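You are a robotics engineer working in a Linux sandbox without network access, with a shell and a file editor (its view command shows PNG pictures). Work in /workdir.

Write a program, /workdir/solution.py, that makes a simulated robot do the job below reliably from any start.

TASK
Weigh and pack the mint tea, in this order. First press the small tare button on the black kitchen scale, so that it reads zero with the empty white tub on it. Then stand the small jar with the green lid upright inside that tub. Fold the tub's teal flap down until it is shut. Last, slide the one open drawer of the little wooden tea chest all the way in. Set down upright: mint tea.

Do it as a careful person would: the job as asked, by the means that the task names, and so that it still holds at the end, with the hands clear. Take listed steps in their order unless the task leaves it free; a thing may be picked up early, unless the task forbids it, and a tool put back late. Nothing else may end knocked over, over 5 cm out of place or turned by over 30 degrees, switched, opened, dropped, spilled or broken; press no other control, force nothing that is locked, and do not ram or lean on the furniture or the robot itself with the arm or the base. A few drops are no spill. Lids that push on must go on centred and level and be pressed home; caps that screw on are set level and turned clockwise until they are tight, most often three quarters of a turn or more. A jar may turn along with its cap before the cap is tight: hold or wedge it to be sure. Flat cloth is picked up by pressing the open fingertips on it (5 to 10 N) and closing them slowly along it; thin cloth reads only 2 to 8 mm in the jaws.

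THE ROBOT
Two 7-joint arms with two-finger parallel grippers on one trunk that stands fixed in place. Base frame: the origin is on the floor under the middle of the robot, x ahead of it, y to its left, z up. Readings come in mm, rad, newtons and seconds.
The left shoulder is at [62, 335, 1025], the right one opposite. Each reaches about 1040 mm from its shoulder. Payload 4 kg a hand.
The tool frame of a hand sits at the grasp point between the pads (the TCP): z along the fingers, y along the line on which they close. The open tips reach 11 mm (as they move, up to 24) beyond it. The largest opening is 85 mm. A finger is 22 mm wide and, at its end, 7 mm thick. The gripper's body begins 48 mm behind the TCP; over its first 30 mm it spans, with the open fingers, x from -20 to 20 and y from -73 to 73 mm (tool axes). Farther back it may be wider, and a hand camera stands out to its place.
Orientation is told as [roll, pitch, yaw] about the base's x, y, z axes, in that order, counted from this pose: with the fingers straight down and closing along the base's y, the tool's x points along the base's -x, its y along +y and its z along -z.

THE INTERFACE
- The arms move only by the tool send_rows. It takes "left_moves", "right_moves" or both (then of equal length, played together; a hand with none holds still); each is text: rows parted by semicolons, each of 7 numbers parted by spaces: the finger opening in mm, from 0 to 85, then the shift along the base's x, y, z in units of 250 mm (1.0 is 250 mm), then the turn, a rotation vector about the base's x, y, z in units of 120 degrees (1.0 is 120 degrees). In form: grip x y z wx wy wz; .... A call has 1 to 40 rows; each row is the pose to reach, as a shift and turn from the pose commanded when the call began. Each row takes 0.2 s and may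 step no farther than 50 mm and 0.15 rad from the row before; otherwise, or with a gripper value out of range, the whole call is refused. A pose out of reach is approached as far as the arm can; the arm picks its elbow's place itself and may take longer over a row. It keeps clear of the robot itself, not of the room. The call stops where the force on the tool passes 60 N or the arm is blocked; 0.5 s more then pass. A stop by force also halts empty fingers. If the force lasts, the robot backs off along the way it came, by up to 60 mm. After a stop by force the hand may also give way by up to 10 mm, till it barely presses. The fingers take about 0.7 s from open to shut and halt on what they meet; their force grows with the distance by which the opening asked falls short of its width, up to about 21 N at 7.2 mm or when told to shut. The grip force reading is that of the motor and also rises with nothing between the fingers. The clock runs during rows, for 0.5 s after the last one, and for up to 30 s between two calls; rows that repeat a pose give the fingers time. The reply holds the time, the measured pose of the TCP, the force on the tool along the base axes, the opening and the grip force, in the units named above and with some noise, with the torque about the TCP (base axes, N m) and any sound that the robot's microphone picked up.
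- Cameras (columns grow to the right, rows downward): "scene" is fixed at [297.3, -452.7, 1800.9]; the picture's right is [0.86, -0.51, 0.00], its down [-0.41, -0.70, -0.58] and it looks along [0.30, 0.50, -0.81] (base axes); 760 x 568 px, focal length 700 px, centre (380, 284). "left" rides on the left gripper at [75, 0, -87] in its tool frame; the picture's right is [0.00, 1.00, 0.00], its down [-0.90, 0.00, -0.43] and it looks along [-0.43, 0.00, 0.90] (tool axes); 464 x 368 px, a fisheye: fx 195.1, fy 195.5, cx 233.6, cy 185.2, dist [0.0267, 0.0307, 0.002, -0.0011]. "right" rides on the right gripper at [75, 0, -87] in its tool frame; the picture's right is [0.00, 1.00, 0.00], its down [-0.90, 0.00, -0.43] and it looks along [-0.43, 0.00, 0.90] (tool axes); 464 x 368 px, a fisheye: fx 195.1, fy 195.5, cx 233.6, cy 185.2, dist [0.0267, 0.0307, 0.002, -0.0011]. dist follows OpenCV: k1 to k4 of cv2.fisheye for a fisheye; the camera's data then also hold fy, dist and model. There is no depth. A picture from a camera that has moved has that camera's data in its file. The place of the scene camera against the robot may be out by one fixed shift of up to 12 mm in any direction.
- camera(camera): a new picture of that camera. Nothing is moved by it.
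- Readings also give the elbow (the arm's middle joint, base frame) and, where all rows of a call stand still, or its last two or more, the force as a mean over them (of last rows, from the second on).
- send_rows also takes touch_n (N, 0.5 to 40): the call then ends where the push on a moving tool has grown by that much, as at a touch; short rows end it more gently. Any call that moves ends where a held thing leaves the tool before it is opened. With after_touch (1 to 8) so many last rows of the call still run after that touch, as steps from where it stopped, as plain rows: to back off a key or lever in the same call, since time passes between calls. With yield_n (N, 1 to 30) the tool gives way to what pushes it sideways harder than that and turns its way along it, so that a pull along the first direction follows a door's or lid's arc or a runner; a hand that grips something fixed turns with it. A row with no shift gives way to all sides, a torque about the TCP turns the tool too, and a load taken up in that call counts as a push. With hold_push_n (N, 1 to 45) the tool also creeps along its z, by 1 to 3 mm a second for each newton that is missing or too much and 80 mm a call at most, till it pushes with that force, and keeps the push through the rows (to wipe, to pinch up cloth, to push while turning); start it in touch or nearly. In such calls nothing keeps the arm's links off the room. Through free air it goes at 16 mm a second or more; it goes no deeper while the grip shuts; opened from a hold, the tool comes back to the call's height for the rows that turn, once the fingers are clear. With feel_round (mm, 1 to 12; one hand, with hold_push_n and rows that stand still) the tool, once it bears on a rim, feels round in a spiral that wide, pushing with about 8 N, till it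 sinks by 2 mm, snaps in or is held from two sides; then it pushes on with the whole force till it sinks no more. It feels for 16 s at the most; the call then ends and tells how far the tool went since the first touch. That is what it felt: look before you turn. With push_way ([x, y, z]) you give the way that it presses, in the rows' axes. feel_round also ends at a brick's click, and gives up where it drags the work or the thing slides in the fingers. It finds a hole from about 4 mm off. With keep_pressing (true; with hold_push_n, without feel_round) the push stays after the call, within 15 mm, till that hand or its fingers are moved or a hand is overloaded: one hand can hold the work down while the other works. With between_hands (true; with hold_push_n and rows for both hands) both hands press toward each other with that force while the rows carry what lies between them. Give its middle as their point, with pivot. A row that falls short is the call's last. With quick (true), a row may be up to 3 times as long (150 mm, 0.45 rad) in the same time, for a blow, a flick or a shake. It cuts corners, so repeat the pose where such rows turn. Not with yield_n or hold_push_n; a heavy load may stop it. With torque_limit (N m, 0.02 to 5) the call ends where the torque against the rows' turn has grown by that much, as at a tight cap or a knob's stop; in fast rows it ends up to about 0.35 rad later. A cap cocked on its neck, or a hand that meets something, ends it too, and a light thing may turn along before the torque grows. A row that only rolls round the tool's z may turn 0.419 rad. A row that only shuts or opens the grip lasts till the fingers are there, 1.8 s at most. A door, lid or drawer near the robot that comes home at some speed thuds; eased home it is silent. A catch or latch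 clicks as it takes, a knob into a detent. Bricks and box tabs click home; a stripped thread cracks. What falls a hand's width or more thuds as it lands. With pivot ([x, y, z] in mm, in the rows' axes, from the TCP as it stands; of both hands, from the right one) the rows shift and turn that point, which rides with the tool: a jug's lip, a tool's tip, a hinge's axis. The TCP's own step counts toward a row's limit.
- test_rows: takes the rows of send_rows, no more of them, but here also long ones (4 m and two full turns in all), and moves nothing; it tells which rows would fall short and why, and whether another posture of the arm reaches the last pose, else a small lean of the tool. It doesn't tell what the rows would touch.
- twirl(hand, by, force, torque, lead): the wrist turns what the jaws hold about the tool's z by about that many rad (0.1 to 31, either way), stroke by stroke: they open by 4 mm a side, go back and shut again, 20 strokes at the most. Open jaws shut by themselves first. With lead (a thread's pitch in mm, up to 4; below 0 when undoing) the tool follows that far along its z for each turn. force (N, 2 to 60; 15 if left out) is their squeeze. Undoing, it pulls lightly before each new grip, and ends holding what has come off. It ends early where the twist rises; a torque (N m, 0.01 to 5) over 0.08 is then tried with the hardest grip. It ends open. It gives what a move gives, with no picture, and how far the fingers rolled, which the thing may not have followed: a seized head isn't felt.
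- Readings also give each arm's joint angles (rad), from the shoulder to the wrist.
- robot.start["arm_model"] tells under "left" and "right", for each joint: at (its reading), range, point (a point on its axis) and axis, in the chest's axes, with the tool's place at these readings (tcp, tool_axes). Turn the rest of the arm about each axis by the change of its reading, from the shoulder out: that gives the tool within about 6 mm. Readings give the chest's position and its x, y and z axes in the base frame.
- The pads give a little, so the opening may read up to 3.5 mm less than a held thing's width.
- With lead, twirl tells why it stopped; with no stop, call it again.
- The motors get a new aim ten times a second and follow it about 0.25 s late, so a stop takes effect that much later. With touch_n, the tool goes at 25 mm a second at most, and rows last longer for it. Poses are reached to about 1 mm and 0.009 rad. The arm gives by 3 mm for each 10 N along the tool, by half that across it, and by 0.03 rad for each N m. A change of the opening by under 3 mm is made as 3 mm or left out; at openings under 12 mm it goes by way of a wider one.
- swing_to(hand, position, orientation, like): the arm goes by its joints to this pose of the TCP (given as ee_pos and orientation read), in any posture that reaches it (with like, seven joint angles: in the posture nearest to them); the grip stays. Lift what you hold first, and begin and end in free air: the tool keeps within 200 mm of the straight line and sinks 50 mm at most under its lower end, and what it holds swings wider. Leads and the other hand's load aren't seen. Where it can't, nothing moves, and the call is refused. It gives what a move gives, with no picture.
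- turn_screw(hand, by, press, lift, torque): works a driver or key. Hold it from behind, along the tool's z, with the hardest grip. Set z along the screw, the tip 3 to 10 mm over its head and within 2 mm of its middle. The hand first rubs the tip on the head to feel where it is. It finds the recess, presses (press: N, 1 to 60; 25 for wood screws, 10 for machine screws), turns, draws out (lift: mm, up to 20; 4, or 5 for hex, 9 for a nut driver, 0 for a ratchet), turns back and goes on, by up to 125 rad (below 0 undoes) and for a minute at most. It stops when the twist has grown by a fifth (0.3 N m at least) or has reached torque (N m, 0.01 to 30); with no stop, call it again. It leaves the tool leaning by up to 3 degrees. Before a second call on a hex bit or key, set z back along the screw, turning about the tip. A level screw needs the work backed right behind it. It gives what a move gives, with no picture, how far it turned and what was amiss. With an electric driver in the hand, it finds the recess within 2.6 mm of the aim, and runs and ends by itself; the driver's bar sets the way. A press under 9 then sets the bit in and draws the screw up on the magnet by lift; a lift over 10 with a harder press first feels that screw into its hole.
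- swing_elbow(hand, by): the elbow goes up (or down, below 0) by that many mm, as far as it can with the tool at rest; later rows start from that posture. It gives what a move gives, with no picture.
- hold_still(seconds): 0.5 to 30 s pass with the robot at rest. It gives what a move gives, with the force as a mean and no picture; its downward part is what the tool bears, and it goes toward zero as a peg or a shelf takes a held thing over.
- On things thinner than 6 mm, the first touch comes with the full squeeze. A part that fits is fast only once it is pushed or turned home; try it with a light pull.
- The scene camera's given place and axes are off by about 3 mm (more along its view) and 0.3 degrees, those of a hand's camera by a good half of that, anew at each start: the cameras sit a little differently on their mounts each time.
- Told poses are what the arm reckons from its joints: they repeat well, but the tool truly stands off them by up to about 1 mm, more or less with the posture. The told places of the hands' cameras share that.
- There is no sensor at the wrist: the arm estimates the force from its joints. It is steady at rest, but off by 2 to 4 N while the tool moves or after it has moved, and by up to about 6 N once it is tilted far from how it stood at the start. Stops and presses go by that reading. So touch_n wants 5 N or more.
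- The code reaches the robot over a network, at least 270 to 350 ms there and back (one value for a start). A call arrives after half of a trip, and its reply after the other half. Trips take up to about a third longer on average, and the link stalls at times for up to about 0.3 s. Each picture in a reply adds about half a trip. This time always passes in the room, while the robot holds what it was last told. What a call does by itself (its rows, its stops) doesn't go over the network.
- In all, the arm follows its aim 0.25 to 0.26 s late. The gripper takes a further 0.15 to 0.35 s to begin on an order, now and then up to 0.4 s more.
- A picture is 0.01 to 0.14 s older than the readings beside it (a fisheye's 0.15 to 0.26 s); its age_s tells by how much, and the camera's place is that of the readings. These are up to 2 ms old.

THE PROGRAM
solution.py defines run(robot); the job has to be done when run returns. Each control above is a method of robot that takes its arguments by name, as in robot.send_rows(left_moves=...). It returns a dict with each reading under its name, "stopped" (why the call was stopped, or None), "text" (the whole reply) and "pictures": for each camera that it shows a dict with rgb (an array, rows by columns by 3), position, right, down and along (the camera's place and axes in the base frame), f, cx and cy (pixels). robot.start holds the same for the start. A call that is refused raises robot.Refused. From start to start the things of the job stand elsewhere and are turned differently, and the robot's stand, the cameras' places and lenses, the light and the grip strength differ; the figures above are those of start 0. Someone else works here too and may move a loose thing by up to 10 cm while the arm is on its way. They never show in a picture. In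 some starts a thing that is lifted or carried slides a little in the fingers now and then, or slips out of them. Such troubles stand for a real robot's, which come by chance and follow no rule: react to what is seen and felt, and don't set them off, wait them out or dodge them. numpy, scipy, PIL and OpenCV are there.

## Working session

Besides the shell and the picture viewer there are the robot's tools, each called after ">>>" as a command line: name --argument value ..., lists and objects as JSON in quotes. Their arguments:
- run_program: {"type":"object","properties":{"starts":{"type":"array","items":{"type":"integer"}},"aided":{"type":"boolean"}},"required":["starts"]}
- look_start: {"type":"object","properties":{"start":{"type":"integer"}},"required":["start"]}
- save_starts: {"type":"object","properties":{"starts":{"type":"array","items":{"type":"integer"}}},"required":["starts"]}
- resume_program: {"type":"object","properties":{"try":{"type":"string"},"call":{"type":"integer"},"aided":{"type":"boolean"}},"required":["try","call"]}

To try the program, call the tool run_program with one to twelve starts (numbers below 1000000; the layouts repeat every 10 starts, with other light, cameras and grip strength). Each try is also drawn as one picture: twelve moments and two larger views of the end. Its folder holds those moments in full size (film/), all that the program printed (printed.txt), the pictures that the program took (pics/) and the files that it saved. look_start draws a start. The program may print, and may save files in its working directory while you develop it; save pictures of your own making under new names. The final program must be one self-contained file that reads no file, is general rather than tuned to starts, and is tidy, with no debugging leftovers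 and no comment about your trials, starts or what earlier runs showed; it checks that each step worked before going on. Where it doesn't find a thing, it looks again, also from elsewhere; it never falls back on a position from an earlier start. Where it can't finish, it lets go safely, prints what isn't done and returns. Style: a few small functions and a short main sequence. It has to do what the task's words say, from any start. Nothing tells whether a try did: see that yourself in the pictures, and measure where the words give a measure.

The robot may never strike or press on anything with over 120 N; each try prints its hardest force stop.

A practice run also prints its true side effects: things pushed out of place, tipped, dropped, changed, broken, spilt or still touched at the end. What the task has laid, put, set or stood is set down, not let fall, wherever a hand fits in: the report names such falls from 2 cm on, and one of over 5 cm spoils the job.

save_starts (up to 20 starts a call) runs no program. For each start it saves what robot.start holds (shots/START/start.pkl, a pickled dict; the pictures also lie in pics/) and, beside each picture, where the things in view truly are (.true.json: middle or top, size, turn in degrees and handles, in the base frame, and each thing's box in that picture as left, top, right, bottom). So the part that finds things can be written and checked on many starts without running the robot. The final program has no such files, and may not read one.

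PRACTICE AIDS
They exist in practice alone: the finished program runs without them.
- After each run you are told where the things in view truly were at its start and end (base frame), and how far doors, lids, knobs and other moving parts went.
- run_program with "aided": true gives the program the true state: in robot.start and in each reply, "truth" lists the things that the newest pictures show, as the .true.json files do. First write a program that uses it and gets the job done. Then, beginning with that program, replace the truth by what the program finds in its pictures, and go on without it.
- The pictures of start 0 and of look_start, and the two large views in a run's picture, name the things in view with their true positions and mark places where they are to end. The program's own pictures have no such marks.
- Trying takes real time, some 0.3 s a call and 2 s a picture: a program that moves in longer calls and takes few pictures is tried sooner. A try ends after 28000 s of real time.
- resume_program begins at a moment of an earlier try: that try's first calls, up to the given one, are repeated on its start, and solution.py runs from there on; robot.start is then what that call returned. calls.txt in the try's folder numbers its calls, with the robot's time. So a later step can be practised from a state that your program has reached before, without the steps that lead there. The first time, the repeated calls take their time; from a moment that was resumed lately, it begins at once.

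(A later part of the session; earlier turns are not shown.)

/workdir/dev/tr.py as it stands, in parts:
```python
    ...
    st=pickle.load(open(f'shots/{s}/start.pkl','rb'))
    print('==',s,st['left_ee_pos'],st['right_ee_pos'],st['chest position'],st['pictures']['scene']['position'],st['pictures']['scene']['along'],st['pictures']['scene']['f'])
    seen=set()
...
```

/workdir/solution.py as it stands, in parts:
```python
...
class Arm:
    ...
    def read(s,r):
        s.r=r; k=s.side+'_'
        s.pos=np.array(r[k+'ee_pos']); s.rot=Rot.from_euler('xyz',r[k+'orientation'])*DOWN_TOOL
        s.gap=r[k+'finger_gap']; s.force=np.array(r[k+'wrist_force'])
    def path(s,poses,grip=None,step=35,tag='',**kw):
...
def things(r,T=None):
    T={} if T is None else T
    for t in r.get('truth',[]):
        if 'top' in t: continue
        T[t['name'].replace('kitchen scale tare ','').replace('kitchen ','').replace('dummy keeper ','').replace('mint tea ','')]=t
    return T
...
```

View /workdir/view/a.png

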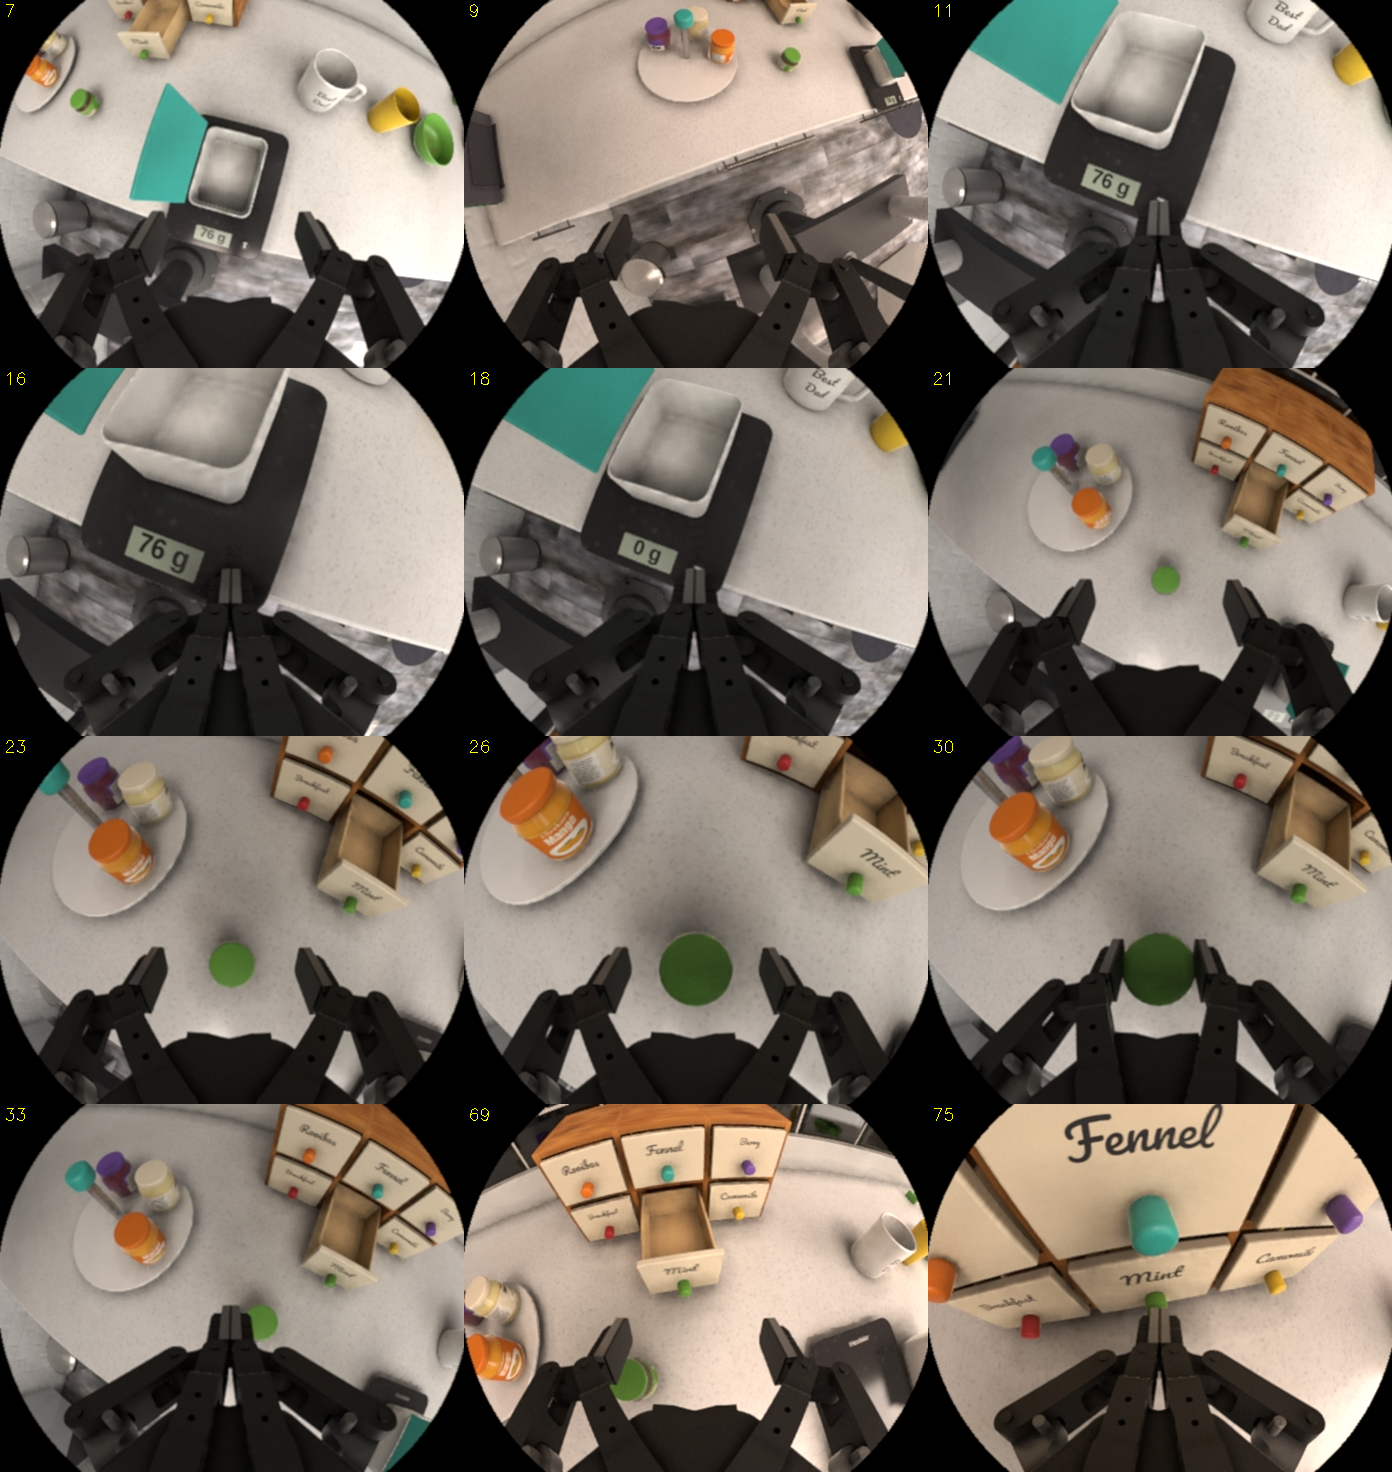

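```bash
cd /workdir; cat > dev/lib1.py <<'E'
import numpy as np, pickle
from scipy.spatial.transform import Rotation as Rot
UP=np.array([0,0,1.]); DOWN_TOOL=Rot.from_euler('y',180,degrees=True)
LOG=[]
def log(*a):
    open('log.txt','a').write(' '.join(str(x) for x in a)+'\n')
def aim(heading,tilt,spin=180):
    return Rot.from_euler('zyz',[spin,-tilt,heading],degrees=True)*DOWN_TOOL
class Arm:
    def __init__(s,robot,side):
        s.robot,s.side=robot,side; s.read(robot.start); s.grip=85 if s.gap>80 else 0
        s.shoulder=np.array(robot.start['arm_model'][side]['point'][1])+robot.start['chest position']
    def read(s,r):
        s.r=r; k=s.side+'_'
        s.pos=np.array(r[k+'ee_pos']); s.rot=Rot.from_euler('xyz',r[k+'orientation'])*DOWN_TOOL
        s.gap=r[k+'finger_gap']; s.force=np.array(r[k+'wrist_force'])
    def spare(s,p,R): return 718-np.linalg.norm(p-R.apply([0,0,310])-s.shoulder)
    def path(s,poses,grip=None,step=35,tag='',**kw):
        if grip is not None: s.grip=grip
        way=[]; p,R=s.pos,s.rot
        for q,Q in poses:
            Q=R if Q is None else Q; q=np.array(q,float)
            w=(Q*R.inv()).as_rotvec(); n=int(max(1,np.ceil(np.linalg.norm(q-p)/step),np.ceil(np.linalg.norm(w)/.13)))
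            way+=[(p+(q-p)*t,Rot.from_rotvec(w*t)*R) for t in np.arange(1,n+1)/n]; p,R=q,Q
        while way:
            part,way=way[:40],way[40:]
            rows=';'.join(' '.join(f'{v:.5f}' for v in [s.grip,*((q-s.pos)/250),*((Q*s.rot.inv()).as_rotvec(degrees=True)/120)]) for q,Q in part)
            r=s.robot.send_rows(**{s.side+'_moves':rows},**kw); s.read(r)
            log(tag,s.side[0],'t',r['time'],s.pos,'err',(s.pos-part[-1][0]).round(1),round(np.degrees((s.rot*part[-1][1].inv()).magnitude()),1),'F',s.force,'gap',s.gap,[l[:75] for l in r['text'].split('\n') if not l.startswith(('left_','right_','time','chest','left joints','right joints'))] or '')
            if r['stopped']: break
        return r
    def go(s,p,R=None,**kw): return s.path([(p,R)],**kw)
def things(r,T=None):
    T={} if T is None else T
    for t in r.get('truth',[]):
        if 'top' in t: continue
        T[t['name'].replace('kitchen scale tare ','').replace('kitchen ','').replace('dummy keeper ','').replace('mint tea ','')]=t
    return T
def tip_reach(gap): return np.sqrt(57.5**2-(gap/2-5.5)**2)-33
def hand_points(gap):
    t,g=tip_reach(gap),gap/2
    finger=[((-11,11),(g,g+7),(t-22,t)),((-11,11),(g,g+13),(t-38,t-22)),((-19.5,19.5),(g+2,g+14),(t-51,t-39)),((-13.5,13.5),(g+14,g+31),(t-57,t-43))]
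    boxes=finger+[(x,(-y[1],-y[0]),z) for x,y,z in finger]+[((-20,20),(-68,68),(-90,-48)),((-42,42),(-42,42),(-330,-80)),((55,100),(-22,22),(-120,-78)),((40,88),(-46,46),(-180,-135)),((-66,-40),(-26,26),(-127,-83))]
    return np.vstack([np.stack(np.meshgrid(*[np.linspace(a,b,min(9,2+int((b-a)/6))) for a,b in box]),-1).reshape(-1,3) for box in boxes])
def clearance(pts,boxes):
    best=1e9
    for o,yaw,lo,hi in boxes:
        q=Rot.from_euler('z',-yaw,degrees=True).apply(pts-o); d=np.maximum(np.array(lo)-q,q-np.array(hi))
        best=min(best,(np.linalg.norm(np.maximum(d,0),axis=1)+np.minimum(d.max(1),0)).min())
    return best
def tub_boxes(o,yaw):
    return [(o,yaw,lo,hi) for lo,hi in [((-55,-42.5,0),(-52,42.5,60)),((52,-42.5,0),(55,42.5,60)),((-55,-42.5,0),(55,-39.5,60)),((-57,39.5,0),(57,54,95)),((-57,50,90),(57,64,130)),((-57,58,125),(57,75,163))]]
def chest_boxes(k,yaw):
    return [(k,yaw,lo,hi) for lo,hi in [((-10,-9,-31),(12,9,9)),((12,-49,-31),(130,49,50)),((105,-158,-31),(300,158,150))]]
E
cat > dev/main1.py <<'E'
def run(robot):
    L,R=Arm(robot,'left'),Arm(robot,'right')
    T=things(robot.start)
    def snap(c='right'):
        r=robot.camera(camera=c); things(r,T); log('      ',c[0],*[f"{k}:{[int(x) for x in T[k]['centre']]}{T[k].get('now',T[k].get('tilt'))}" for k in ('jar','lid','tub','scale','drawer') if k in T]); return r
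    L.path([([350,300,1250],aim(0,0,60)),([380,480,1250],aim(0,10,130))])
    L.go([450,480,1250],aim(-20,35))
    R.path([([380,-200,1250],aim(0,0,-60)),([400,-200,1250],aim(0,10,-130))])
    b=np.array(T['button']['handles'][0]); tub=b+[104,55,-3]
    R.go(tub+[-70,-30,200],aim(15,30)); snap(); snap('scene'); snap('left')
    Q=aim(20,25); z=Q.apply([0,0,1]); tip=Q.apply([-6,0,24])
    R.go(b+[0,0,70]-tip,Q); snap()
    R.go(b+[0,0,15]-tip,Q,grip=0)
    R.go(b+[0,0,-5]-tip,Q,step=2,touch_n=6,tag='tare')
    R.go(b+[0,0,70]-tip,Q,grip=0); snap()
    k=np.array(T['drawer']['handles'][0],float)
    R.go(R.pos*[1,1,0]+[0,0,1180],grip=85)
    for attempt in range(6):
        if T['jar']['tilt']>20: log('JAR LIES'); print('JAR LIES'); return
        j=np.array(T['jar']['centre'],float)+[0,0,26]
        tub=np.array(T['tub']['centre'],float)-[0,0,30] if 'tub' in T else tub
        goal=tub+[0,0,56]; obs=tub_boxes(tub,0)+chest_boxes(k,0); P1,P2=hand_points(75),hand_points(55); best=[]
        for tilt in range(15,50,5):
            def top(p,P,cap):
                c=[(min(clearance(p+aim(h,tilt).apply(P),obs),cap)-cap+min(R.spare(p,aim(h,tilt)),40)/20,h) for h in range(-60,121,10) if R.spare(p,aim(h,tilt))>0 and R.spare(p+[0,0,60],aim(h,tilt))>-8]
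                return max(c,default=(-99,0))
            a,c=top(j+[0,0,1],P1,20),top(goal,P2,6); best.append((a[0]+2*c[0]-tilt/10,tilt,a,c))
        _,tilt,(s1,h1),(s2,h2)=max(best); log('plan',tilt,h1,round(s1,1),h2,round(s2,1))
        Q=aim(h1,tilt)
        def inreach(p,Q):
            p=np.array(p,float)
            while R.spare(p,Q)<5: d=(R.shoulder-p)*[1,1,0]; p=p+5*d/np.linalg.norm(d)
            return p,Q
        R.path([inreach(R.pos*[1,1,0]+[0,0,1180],R.rot),inreach(j*[1,1,0]+[0,0,1180],Q)],grip=85); snap()
        R.path([inreach(j+[0,0,70],Q)],grip=75); snap()
        if np.linalg.norm(np.array(T['jar']['centre'])+[0,0,26]-j)>6: log('MOVED'); print('MOVED'); continue
        R.go(j+[0,0,1],Q,step=15); snap()
        if np.linalg.norm(np.array(T['jar']['centre'])+[0,0,26]-j)>6: log('MOVED late'); print('MOVED late'); R.go(j+[0,0,70]); continue
        R.go(R.pos,grip=0,tag='grip'); snap()
        Q2=aim(h2,tilt)
        r=R.path([inreach(j+[0,0,60],Q),inreach(j+[0,0,200],Q),inreach(goal+[0,-30,180],Q2),inreach(goal+[0,0,75],Q2)],step=20,tag='carry'); snap(); snap('scene')
        if not r['stopped']: r=R.go(goal+[0,0,15],step=12); snap()
        if r['stopped'] or R.gap<40:
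            log('SLIP'); print('SLIP at',R.pos-j); R.go(R.pos,grip=85); snap(); snap('scene'); snap('left'); continue
        break
    R.go(goal+[0,0,-6],step=2,touch_n=6,tag='place'); snap(); snap('scene')
    R.go(R.pos,grip=55); snap()
    R.path([inreach(R.pos+[0,0,60],R.rot),inreach(R.pos+[-10,-10,170],R.rot)],step=15); snap()
    tub=np.array(T['tub']['centre'],float)-[0,0,30]
    h=tub+[0,45,63]
    for tilt in (20,25,30,35,40,45):
        Q=aim(15,tilt); z=Q.apply([0,0,1])
        def arc(a,r=82,off=9):
            a=np.radians(a); return h+r*np.array([0,-np.cos(a),np.sin(a)])+off*np.array([0,np.sin(a),np.cos(a)])-24*z
        if R.spare(arc(118)+[0,0,45],Q)>5: break
    R.path([inreach(h+[0,0,160],Q),(arc(116)+[0,0,45],Q),(arc(116),Q)],grip=0); snap()
    for a0 in (110,90,70,50,30):
        R.path([(arc(a),Q) for a in (a0,a0-5,a0-10,a0-15)],step=8,tag='flap'); snap('scene')
    R.go(arc(0,off=-4),step=2,touch_n=6,tag='flap press'); snap('scene')
    R.go(arc(0,off=-8),step=1,touch_n=10,tag='flap press'); snap('scene')
    R.go(arc(0,off=-12),step=1,touch_n=10,tag='flap press'); snap('scene')
    R.go(R.pos+[0,0,100],grip=0); snap()
    R.go([430,-330,1250],aim(0,25),grip=85); snap('scene')
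    Q=aim(-15,52); z=Q.apply([0,0,1]); tip=Q.apply([9,0,24])
    L.path([(k+[-170,50,220],aim(-15,40)),(k+[-80,0,100],Q)]); snap('left')
    k=np.array(T['drawer']['handles'][0],float)
    L.go(k+[-30,0,0]-tip,Q,grip=0); snap('left')
    for x in (-10,0,30,90,100,104,108,112):
        L.go(k+[x,0,0]-tip,Q,step=5 if x<=90 else 1.5,touch_n=25,tag='drawer'); snap('left')
    L.go(L.pos+[-60,0,60]); snap('left')
    L.go([450,400,1250],aim(-10,25)); snap('scene')
E
cat dev/lib1.py dev/main1.py > solution.py
```

```text
(no output)
```

>>> run_program --starts '[0,3]' --aided true

```text
start 0: the program ran to its end; ended at 123 s after 80 calls; force stops 0; side effects: none; picture: runs/003_start0/film.png
truly, at the start (base frame, mm): kitchen scale tare button middle [489.0, -235.0, 959.0], slid to -0.0 (shut 0.0, open 2.0); mint tea jar middle [662.0, 151.0, 966.0], turned -62.0 degrees; dummy keeper tub top [593.0, -180.0, 961.0], turned 0.0 degrees; dummy keeper lid middle [593.0, -122.0, 1071.0], turned to 105.0 degrees (shut 0.0, open 105.0); mint tea drawer middle [846.0, 50.0, 972.0], slid to 115.0 (shut 0.0, open 115.0); dummy keeper tub middle [593.0, -180.0, 988.0], turned 0.0 degrees; kitchen scale middle [575.0, -180.0, 949.0], turned -90.0 degrees
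truly, at the end (base frame, mm): kitchen scale tare button middle [489.0, -235.0, 959.0], slid to -0.0 (shut 0.0, open 2.0); dummy keeper lid middle [593.0, -187.0, 1021.0], turned to -0.0 degrees (shut 0.0, open 105.0); mint tea drawer middle [964.0, 50.0, 972.0], slid to 0.0 (shut 0.0, open 115.0); dummy keeper tub middle [593.0, -181.0, 988.0], turned 0.0 degrees; kitchen scale middle [575.0, -180.0, 949.0], turned -90.0 degrees; mango baby food middle [716.0, 316.0, 995.0], turned -18.0 degrees; baby jar carousel middle [740.0, 390.0, 969.0], turned to -0.0 degrees (shut 0.0, open 360.0); plum baby food middle [803.0, 436.0, 995.0], turned 126.0 degrees; parsnip baby food middle [803.0, 344.0, 995.0], turned 54.0 degrees
truly, parts that move: kitchen scale tare button slides from 0 (shut) to 2 (open) mm: -0 at the start, -0 to 1.2 on the way, -0 at the end; dummy keeper lid turns from 0 (shut) to 105 (open) degrees: 105 at the start, -0 to 105 on the way, -0 at the end; mint tea drawer slides from 0 (shut) to 115 (open) mm: 115 at the start, -0 to 115 on the way, 0 at the end; baby jar carousel turns from 0 (shut) to 360 (open) degrees: -0 at the start, -0 to -0 on the way, -0 at the end; rooibos tea drawer slides from 0 (shut) to 115 (open) mm: 0 at the start, 0 to 0 on the way, 0 at the end; fennel tea drawer slides from 0 (shut) to 115 (open) mm: 0 at the start, 0 to 0 on the way, 0 at the end; vegetable top drawer slides from 0 (shut) to 420 (open) mm: 0 at the start, 0 to 0 on the way, 0 at the end; breakfast tea drawer slides from 0 (shut) to 115 (open) mm: 0 at the start, 0 to 0 on the way, 0 at the end

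start 3: the program ran to its end; ended at 128 s after 80 calls; force stops 0; side effects: none; picture: runs/003_start3/film.png
truly, at the start (base frame, mm): kitchen scale tare button middle [538.0, -185.0, 959.0], slid to -0.0 (shut 0.0, open 2.0); mint tea jar middle [767.0, 3.0, 966.0], turned 67.0 degrees; dummy keeper lid middle [642.0, -72.0, 1071.0], turned to 105.0 degrees (shut 0.0, open 105.0); mint tea drawer middle [846.0, 100.0, 972.0], slid to 115.0 (shut 0.0, open 115.0); dummy keeper tub middle [642.0, -130.0, 988.0], turned 0.0 degrees; kitchen scale middle [624.0, -130.0, 949.0], turned -90.0 degrees
truly, at the end (base frame, mm): kitchen scale tare button middle [538.0, -185.0, 959.0], slid to -0.0 (shut 0.0, open 2.0); dummy keeper tub top [642.0, -130.0, 961.0], turned 0.0 degrees; dummy keeper lid middle [642.0, -136.0, 1024.0], turned to 2.7 degrees (shut 0.0, open 105.0); mint tea drawer middle [964.0, 100.0, 972.0], slid to 0.0 (shut 0.0, open 115.0); mango baby food middle [716.0, 366.0, 995.0], turned -18.0 degrees; dummy keeper tub middle [642.0, -130.0, 988.0], turned 0.0 degrees; baby jar carousel middle [740.0, 440.0, 969.0], turned to -0.0 degrees (shut 0.0, open 360.0); kitchen scale middle [624.0, -130.0, 949.0], turned -90.0 degrees; parsnip baby food middle [803.0, 394.0, 995.0], turned 54.0 degrees; plum baby food middle [803.0, 486.0, 995.0], turned 126.0 degrees
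truly, parts that move: kitchen scale tare button slides from 0 (shut) to 2 (open) mm: -0 at the start, -0 to 1.1 on the way, -0 at the end; dummy keeper lid turns from 0 (shut) to 105 (open) degrees: 105 at the start, 2.4 to 105 on the way, 2.7 at the end; mint tea drawer slides from 0 (shut) to 115 (open) mm: 115 at the start, -0 to 115 on the way, 0 at the end; baby jar carousel turns from 0 (shut) to 360 (open) degrees: -0 at the start, -0 to -0 on the way, -0 at the end; berry tea drawer slides from 0 (shut) to 115 (open) mm: 0 at the start, 0 to 0 on the way, 0 at the end; fennel tea drawer slides from 0 (shut) to 115 (open) mm: 0 at the start, 0 to 0 on the way, 0 at the end; camomile tea drawer slides from 0 (shut) to 115 (open) mm: 0 at the start, 0 to 0 on the way, 0 at the end; rooibos tea drawer slides from 0 (shut) to 115 (open) mm: 0 at the start, 0 to 0 on the way, 0 at the end
```

```bash
cd /workdir; ls runs; cat runs/*3_start0/log.txt | sed 's/scale:[^]]*]0//; s/, /,/g; s/  */ /g' | cut -c1-170
```

```text
002_start0
003_start0
003_start3
 l t 4.5 [ 379.5 480.2 1249.8] err [-0.5 0.2 -0.2] 0.4 F [ 0. -0.8 1.1] gap 85.1 
 l t 6.5 [ 450.5 480.3 1250.1] err [0.5 0.3 0.1] 0.2 F [-0.7 0.6 1.5] gap 85.1 
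 r t 11.2 [ 400. -199.9 1249.9] err [ 0. 0.1 -0.1] 0.2 F [-0.9 -1.5 -0.5] gap 85.1 
 r t 13.2 [ 522.9 -210.7 1158.2] err [-0.1 -0.7 0.2] 0.4 F [ 0.6 -0.6 0.6] gap 85.1 
 r jar:[662,151,966]0 lid:[593,-122,1071]105.0 tub:[593,-180,988]0 drawer:[846,50,972]115.0
 s jar:[662,151,966]0 lid:[593,-122,1071]105.0 tub:[593,-180,988]0 drawer:[846,50,972]115.0
 l jar:[662,151,966]0 lid:[593,-122,1071]105.0 tub:[593,-180,988]0 drawer:[846,50,972]115.0
 r t 16.4 [ 484.2 -236.4 1054.9] err [-0.4 0.2 -0.4] 0.4 F [-0.6 -1.3 2.4] gap 85.1 
 r jar:[662,151,966]0 lid:[593,-122,1071]105.0 tub:[593,-180,988]0 drawer:[846,50,972]115.0
 r t 18.8 [ 484.9 -236.2 1000.6] err [0.3 0.4 0.3] 0.4 F [-0.1 -1.6 -0.5] gap 0.0 
tare r t 22.0 [ 484.7 -237.2 985.7] err [ 0.1 -0.6 5.4] 0.2 F [-1.5 -1.8 3.1] gap 0.0 ['heard: click','stopped in row 11 (right hand): the force on the tool changed by as
 r t 23.2 [ 484.1 -236.1 1054. ] err [-0.5 0.5 -1.3] 0.3 F [-0.7 -2.3 1.3] gap 0.0 
 r jar:[662,151,966]0 lid:[593,-122,1071]105.0 tub:[593,-180,988]0 drawer:[846,50,972]115.0
 r t 25.5 [ 484.3 -236.7 1180.9] err [ 0.2 -0.6 0.9] 0.4 F [-0.2 -1.4 2.1] gap 85.1 
plan 30 60 2.0 100 2.0
 r t 28.9 [ 615.6 114. 1179.5] err [ 0.2 0.8 -0.5] 0.5 F [-0.6 -0.5 0.1] gap 85.1 
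 r jar:[662,151,966]0 lid:[593,-122,1071]105.0 tub:[593,-180,988]0 drawer:[846,50,972]115.0
 r t 31.0 [ 662.5 150.6 1061.4] err [ 0.5 -0.4 -0.6] 0.1 F [ 0. -0.2 0.5] gap 75.2 
 r jar:[662,151,966]0 lid:[593,-122,1071]105.0 tub:[593,-180,988]0 drawer:[846,50,972]115.0
 r t 33.4 [661.8 150.9 993.9] err [-0.2 -0.1 0.9] 0.2 F [ 0.8 -0.9 1. ] gap 75.2 
 r jar:[662,151,966]0 lid:[593,-122,1071]105.0 tub:[593,-180,988]0 drawer:[846,50,972]115.0
grip r t 36.1 [661.5 150.8 993.7] err [-0.3 -0.1 -0.2] 0.1 F [-0.1 -1.6 0.1] gap 48.0 
 r jar:[662,151,966]0 lid:[593,-122,1071]105.0 tub:[593,-180,988]0 drawer:[846,50,972]115.0
carry r t 44.2 [ 592.8 -179.3 1088.3] err [-0.2 0.7 -0.7] 0.2 F [-0.5 0.8 1.2] gap 48.0 
 r jar:[593,-179,1061]0 lid:[593,-122,1071]105.0 tub:[593,-180,988]0 drawer:[846,50,972]115.0
 s jar:[593,-179,1061]0 lid:[593,-122,1071]105.0 tub:[593,-180,988]0 drawer:[846,50,972]115.0
 r t 47.1 [ 593.6 -180.5 1028.9] err [ 0.6 -0.5 -0.1] 0.1 F [-0.7 -1.2 1.1] gap 48.0 
 r jar:[594,-180,1001]0 lid:[593,-122,1071]105.0 tub:[593,-180,988]0 drawer:[846,50,972]115.0
place r t 50.7 [ 592.9 -179.8 1015.7] err [-0.1 0.2 7.7] 0.0 F [0. 0.4 1.5] gap 48.0 ['stopped in row 11 (right hand): the force on the tool changed by as much as']
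 r jar:[593,-180,988]0 lid:[593,-122,1071]105.0 tub:[593,-180,988]0 drawer:[846,50,972]115.0
 s jar:[593,-180,988]0 lid:[593,-122,1071]105.0 tub:[593,-180,988]0 drawer:[846,50,972]115.0
 r t 53.2 [ 592.9 -179.8 1015.7] err [0. 0. 0.] 0.1 F [0. 0.6 1.4] gap 55.2 
 r jar:[593,-180,988]0 lid:[593,-122,1071]105.0 tub:[593,-180,988]0 drawer:[846,50,972]115.0
 r t 56.9 [ 583.3 -189.5 1185.5] err [ 0.4 0.3 -0.2] 0.1 F [-0.8 -0.1 0.6] gap 55.2 
 r jar:[593,-180,988]0 lid:[593,-122,1071]105.0 tub:[593,-180,988]0 drawer:[846,50,972]115.0
 r t 61.5 [ 584.3 -93.5 1113.4] err [-0.8 -0.4 0.1] 0.1 F [-0.8 -1.8 0.5] gap 0.0 
 r jar:[593,-180,988]0 lid:[593,-123,1071]104.0 tub:[593,-180,988]0 drawer:[846,50,972]115.0
flap r t 63.8 [ 586.1 -121.4 1124.2] err [ 1. -0.4 -0.3] 0.1 F [-0.3 1. 1.5] gap 0.0 
 s jar:[593,-180,988]0 lid:[593,-136,1072]88.7 tub:[593,-180,988]0 drawer:[846,50,972]115.0
flap r t 65.9 [ 584.4 -148.9 1125.1] err [-0.7 0.8 0. ] 0.6 F [ 0.9 -2.3 -0.7] gap 0.0 
 s jar:[593,-180,988]0 lid:[593,-151,1070]71.8 tub:[593,-180,988]0 drawer:[846,50,972]115.0
flap r t 68.1 [ 585.6 -177.2 1116.4] err [ 0.5 -0.4 0.5] 0.1 F [-0.9 1. -0.4] gap 0.0 
 s jar:[593,-180,988]0 lid:[593,-165,1062]53.5 tub:[593,-180,988]0 drawer:[846,50,972]115.0
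flap r t 70.2 [ 585.2 -199. 1097.8] err [ 0.1 0.1 -0.2] 0.1 F [-1. -1.5 2.7] gap 0.0 
 s jar:[593,-180,988]0 lid:[593,-177,1050]34.1 tub:[593,-180,988]0 drawer:[846,50,972]115.0
flap r t 72.4 [ 584.9 -214. 1073.7] err [-0.2 0. 0.2] 0.1 F [-0.2 -1. 1.6] gap 0.0 
 s jar:[593,-180,988]0 lid:[593,-184,1035]15.4 tub:[593,-180,988]0 drawer:[846,50,972]115.0
flap press r t 76.6 [ 584.4 -217.3 1053.6] err [-0.7 1.8 14. ] 0.2 F [-1.4 -1.2 3.9] gap 0.0 ['stopped in row 14 (right hand): the force on the tool changed by as much as
 s jar:[593,-180,988]0 lid:[593,-186,1024]2.5 tub:[593,-181,988]0 drawer:[846,50,972]115.0
flap press r t 80.0 [ 585.5 -217.4 1051.4] err [ 0.4 1.7 15.8] 0.4 F [-0.9 -1.5 1.2] gap 0.0 ['heard: click','stopped in row 10 (right hand): the force on the tool change
 s jar:[594,-179,988]0 lid:[593,-187,1021]-0.0 tub:[594,-181,988]0 drawer:[846,50,972]115.0
flap press r t 83.7 [ 584.8 -217.4 1050.1] err [-0.3 1.7 18.5] 0.4 F [ 0.3 -1.8 2.1] gap 0.0 ['stopped in row 12 (right hand): the force on the tool changed by as much as
 s jar:[594,-179,988]0 lid:[593,-187,1021]-0.0 tub:[593,-181,988]0 drawer:[846,50,972]115.0
 r t 86.4 [ 585.7 -216.2 1148.9] err [ 0.9 1.2 -1.2] 0.5 F [ 0.4 -1.7 -0.5] gap 0.0 
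 r jar:[594,-179,988]0 lid:[593,-187,1021]-0.0 tub:[593,-181,988]0 drawer:[846,50,972]115.0
 r t 89.2 [ 429.6 -330.4 1249.7] err [-0.4 -0.4 -0.3] 0.2 F [-1.9 -2.6 -0.3] gap 85.1 
 s jar:[594,-179,988]0 lid:[593,-187,1021]-0.0 tub:[593,-181,988]0 drawer:[846,50,972]115.0
 l t 93.9 [ 699.5 49.3 1071.7] err [-0.5 -0.7 0.7] 0.3 F [0.6 0.5 1.3] gap 85.1 
 l jar:[594,-179,988]0 lid:[593,-187,1021]-0.0 tub:[593,-181,988]0 drawer:[846,50,972]115.0
 l t 96.3 [726.8 56.8 977.3] err [ 0.4 0.5 -1.4] 0.3 F [-0.6 1.9 2. ] gap 0.0 
 l jar:[594,-179,988]0 lid:[593,-187,1021]-0.0 tub:[593,-181,988]0 drawer:[846,50,972]115.0
drawer l t 98.5 [746.8 56.5 979.2] err [0.4 0.2 0.5] 0.3 F [-0.4 0.7 1.3] gap 0.0 
 l jar:[594,-179,988]0 lid:[593,-187,1021]-0.0 tub:[593,-181,988]0 drawer:[846,50,972]115.0
drawer l t 100.2 [754.7 56.3 980.2] err [-1.7 -0. 1.5] 0.3 F [-4. 1.7 2.8] gap 0.0 
 l jar:[594,-179,988]0 lid:[593,-187,1021]-0.0 tub:[593,-181,988]0 drawer:[853,50,972]108.2
drawer l t 102.9 [786.4 55.4 978.7] err [ 0. -0.9 0. ] 0.2 F [-4. 0.6 2.9] gap 0.0 
 l jar:[594,-179,988]0 lid:[593,-187,1021]-0.0 tub:[593,-181,988]0 drawer:[885,50,972]76.4
drawer l t 106.7 [846.3 55.4 978.4] err [-0.1 -0.9 -0.3] 0.2 F [-4.9 -0.1 3.5] gap 0.0 
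 l jar:[594,-179,988]0 lid:[593,-187,1021]-0.0 tub:[593,-181,988]0 drawer:[944,50,972]16.5
drawer l t 109.4 [855.8 55.5 978.6] err [-0.6 -0.8 -0.1] 0.2 F [-4.2 0.1 3.3] gap 0.0 
 l jar:[594,-179,988]0 lid:[593,-187,1021]-0.0 tub:[593,-181,988]0 drawer:[954,50,972]7.0
drawer l t 111.5 [859.9 55.4 978.5] err [-0.5 -0.9 -0.2] 0.2 F [-4.7 -1.1 1.9] gap 0.0 
 l jar:[594,-179,988]0 lid:[593,-187,1021]-0.0 tub:[593,-181,988]0 drawer:[958,50,972]2.6
drawer l t 113.7 [863.1 56.2 978.4] err [-1.3 -0.1 -0.3] 0.5 F [-9.3 -0.5 1.6] gap 0.0 
 l jar:[594,-179,988]0 lid:[593,-187,1021]-0.0 tub:[593,-181,988]0 drawer:[961,50,972]-0.0
drawer l t 115.8 [865.7 56.2 978.8] err [-2.7 -0.1 0.1] 0.4 F [-15.2 1.9 2.8] gap 0.0 
 l jar:[594,-179,988]0 lid:[593,-187,1021]-0.0 tub:[593,-181,988]0 drawer:[964,50,972]-0.0
 l t 117.9 [ 811.9 59.4 1038.3] err [ 6.2 3.2 -0.5] 0.8 F [0.5 2. 1. ] gap 0.0 
 l jar:[594,-179,988]0 lid:[593,-187,1021]-0.0 tub:[593,-181,988]0 drawer:[964,50,972]0.0
 l t 122.6 [ 450. 399.9 1249.4] err [ 0. -0.1 -0.6] 0.4 F [ 0.3 -0.5 0.9] gap 0.0 
 s jar:[594,-179,988]0 lid:[593,-187,1021]-0.0 tub:[593,-181,988]0 drawer:[964,50,972]0.0
```

```bash
cd /workdir; ls runs; grep -A1 -E "flap press|plan|SLIP|MOVED|place|tare|carry" runs/003_start3/log.txt | sed 's/scale:[^]]*]0//; s/, /,/g; s/  */ /g' | cut -c1-170; grep -A1 -E "^drawer" runs/003_start3/log.txt | sed 's/jar.*drawer/drawer/; s/, /,/g; s/  */ /g' | cut -c1-170
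```

```text
002_start0
003_start0
003_start3
tare r t 22.4 [ 533.5 -186.8 985.1] err [-0.1 -0.2 4.8] 0.2 F [-2.4 0.5 3.2] gap 0.0 ['heard: click','stopped in row 10 (right hand): the force on the tool changed by as 
 r t 23.9 [ 533.3 -186.6 1054.7] err [-0.3 0. -0.6] 0.3 F [-1. 0.7 0.4] gap 0.0 
--
plan 35 -10 -11.0 90 2.0
 r t 28.9 [ 708.3 -24.8 1179.5] err [-0.1 0.3 -0.5] 0.3 F [-2.1 0.7 1.6] gap 85.1 
--
carry r t 43.9 [ 641.7 -130.3 1089.5] err [-0.3 -0.3 0.5] 0.2 F [0. 0.5 0.5] gap 46.4 
 r jar:[642,-131,1061]0 lid:[642,-72,1071]105.0 tub:[642,-130,988]0 drawer:[846,100,972]115.0
--
place r t 50.9 [ 642.3 -129.7 1015.6] err [0.3 0.3 7.6] 0.1 F [-0.5 1.2 1.4] gap 46.4 ['stopped in row 11 (right hand): the force on the tool changed by as much as']
 r jar:[643,-131,988]0 lid:[642,-72,1071]105.0 tub:[642,-130,988]0 drawer:[846,100,972]115.0
--
flap press r t 77.4 [ 634.1 -167.5 1053.3] err [ 0. 1.6 13.7] 0.4 F [-2. 0.8 1.9] gap 0.0 ['stopped in row 15 (right hand): the force on the tool changed by as much as']
 s jar:[643,-131,988]0 lid:[642,-136,1024]2.5 tub:[642,-130,988]0 drawer:[846,100,972]115.0
flap press r t 80.8 [ 634.1 -167.1 1053.1] err [ 0. 2. 17.5] 0.7 F [-1.5 -0.2 2.2] gap 0.0 ['stopped in row 10 (right hand): the force on the tool changed by as much as']
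 s jar:[642,-131,988]0 lid:[642,-136,1024]2.4 tub:[642,-130,988]0 drawer:[846,100,972]115.0
flap press r t 84.3 [ 633.9 -167.2 1053.1] err [-0.2 1.9 21.5] 0.4 F [-2.3 0.1 3.2] gap 0.0 ['stopped in row 10 (right hand): the force on the tool changed by as much as'
 s jar:[642,-131,988]0 lid:[642,-136,1024]2.4 tub:[642,-130,988]0 drawer:[846,100,972]115.0
drawer l t 101.1 [746. 106.2 978. ] err [-0.4 -0.1 -0.7] 0.3 F [ 1.6 1.6 -1.3] gap 0.0 
 l drawer:[846,100,972]115.0
drawer l t 103.1 [754.4 106. 978.8] err [-2. -0.3 0.1] 0.2 F [-3.1 2.7 -0.9] gap 0.0 
 l drawer:[852,100,972]108.5
drawer l t 105.9 [786.1 106. 979.2] err [-0.3 -0.3 0.5] 0.1 F [-3.6 1.4 -0.7] gap 0.0 
 l drawer:[884,100,972]76.8
drawer l t 109.9 [846.9 106.3 978.8] err [ 0.5 -0. 0.1] 0.4 F [-4.6 2.4 0.3] gap 0.0 
 l drawer:[945,100,972]16.0
drawer l t 112.8 [855.8 106. 978.7] err [-0.6 -0.3 0. ] 0.3 F [-3.7 1.2 -0.7] gap 0.0 
 l drawer:[954,100,972]7.1
drawer l t 115.0 [861.2 106.1 979.1] err [ 0.8 -0.2 0.4] 0.2 F [-3.8 1.8 0.2] gap 0.0 
 l drawer:[959,100,972]1.5
drawer l t 117.1 [863.1 106.1 979.1] err [-1.3 -0.2 0.4] 0.2 F [-7.2 2.7 0.3] gap 0.0 
 l drawer:[961,100,972]-0.0
drawer l t 119.4 [865.6 105.9 979.3] err [-2.8 -0.4 0.6] 0.1 F [-12.9 2.3 1.2] gap 0.0 
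 l drawer:[964,100,972]-0.0
```

View /workdir/runs/003_start3/film.png

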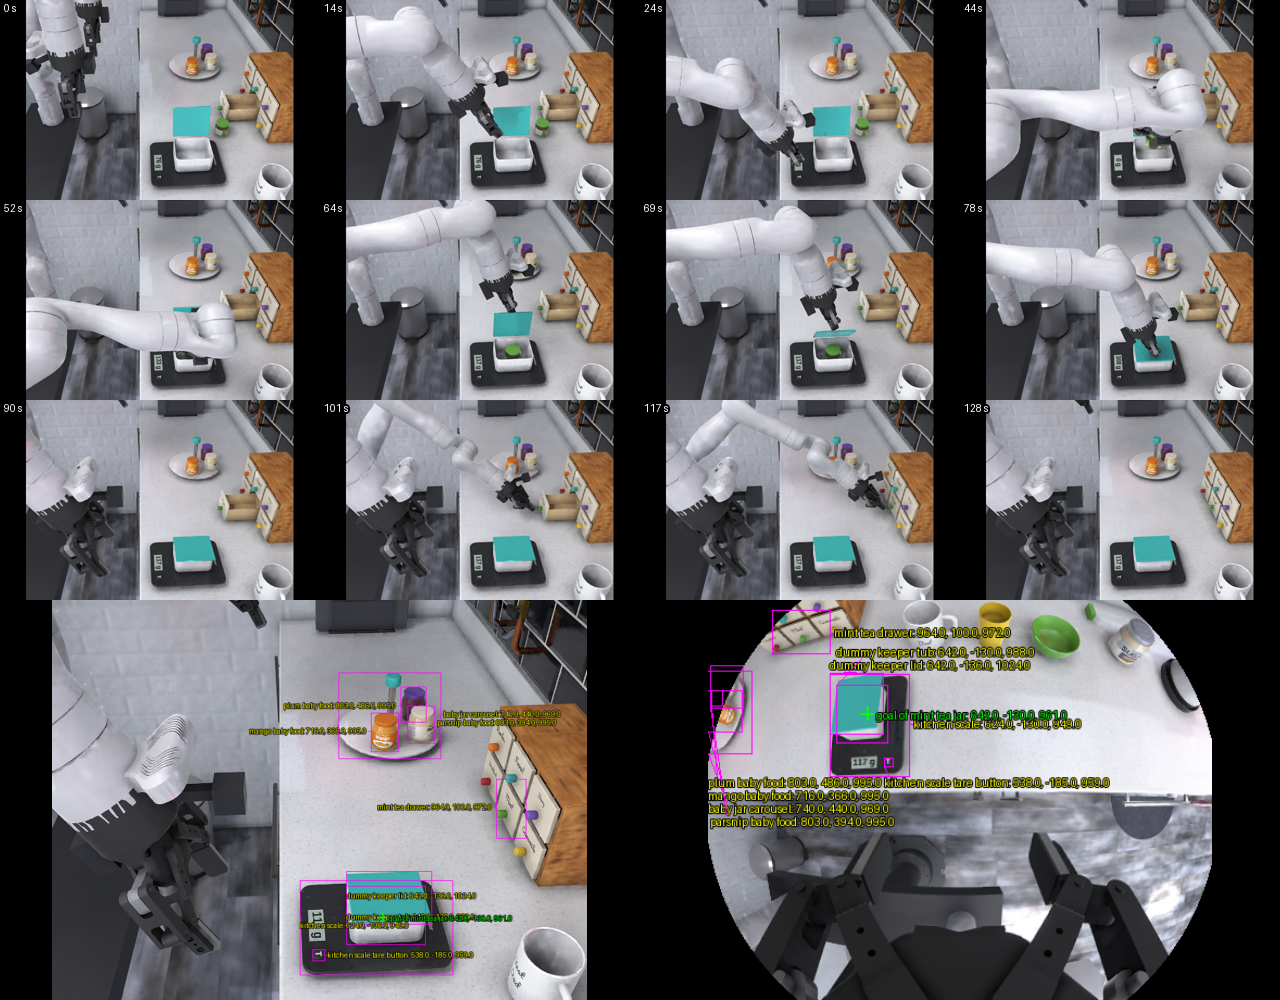

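```bash
cd /workdir; python3 - <<'E'
s=open('dev/main1.py').read()
a=s.index("    for a0 in (110,90"); b=s.index("    R.go(R.pos+[0,0,100],grip=0)")
s=s[:a]+'''    R.path([(arc(a),Q) for a in range(110,10,-5)],step=8,tag='flap')
    R.go(arc(0,off=-4),step=2,touch_n=5,tag='flap press')
    for f in (10,15,20,26,33,40):
        r=R.go(R.pos-[0,0,4+f*.4],step=1.5,touch_n=f,tag=f'flap press {f}')
        if 'click' in r['text']: break
'''+s[b:]
s=s.replace("for x in (-10,0,30,90,100,104,108,112):\n        L.go(k+[x,0,0]-tip,Q,step=5 if x<=90 else 1.5,touch_n=25,tag='drawer'); snap('left')","L.go(k+[95,0,0]-tip,Q,step=5,touch_n=25,tag='drawer')\n    L.go(k+[113,0,0]-tip,Q,step=1.2,touch_n=6,tag='drawer')")
s=s.replace("L.go(k+[-30,0,0]-tip,Q,grip=0); snap('left')","L.go(k+[-30,0,0]-tip,Q,grip=0)")
s=s.replace("tag='place'); snap(); snap('scene')","tag='place')").replace("R.go(R.pos,grip=55); snap()","R.go(R.pos,grip=55)")
s=s.replace("(arc(116),Q)],grip=0); snap()","(arc(116),Q)],grip=0)").replace("(arc(116)+[0,0,45],Q),(arc(116),Q)","(arc(120)+[0,0,45],Q),(arc(120),Q)")
s=s.replace("R.go([430,-330,1250],aim(0,25),grip=85); snap('scene')","R.go([430,-330,1250],aim(0,25),grip=85)")
s=s.replace("R.go(R.pos,grip=0,tag='grip'); snap()","R.go(R.pos,grip=0,tag='grip')").replace("tag='carry'); snap(); snap('scene')","tag='carry'); snap()")
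s=s.replace("if not r['stopped']: r=R.go(goal+[0,0,15],step=12); snap()","if not r['stopped']: r=R.go(goal+[0,0,15],step=12)")
s=s.replace("L.go([450,400,1250],aim(-10,25)); snap('scene')","L.go([450,400,1250],aim(-10,25))")
s=s.replace("    b=np.array(T['button']","    R.go([440,-170,1250],aim(10,35)); snap()\n    b=np.array(T['button']")
open('dev/main1.py','w').write(s)
E
cat dev/lib1.py dev/main1.py > solution.py
cat > dev/ev.sh <<'E'
for d in /workdir/runs/$1_*; do echo "== $d"; grep -E "$2" $d/log.txt | sed "s/scale:[^]]*]0//; s/, /,/g; s/  */ /g; s/stopped in row \([0-9]*\) ([a-z]* hand): the force[^]]*/touch\1/" | cut -c1-${3:-150}; done
E
```

```text
(no output)
```

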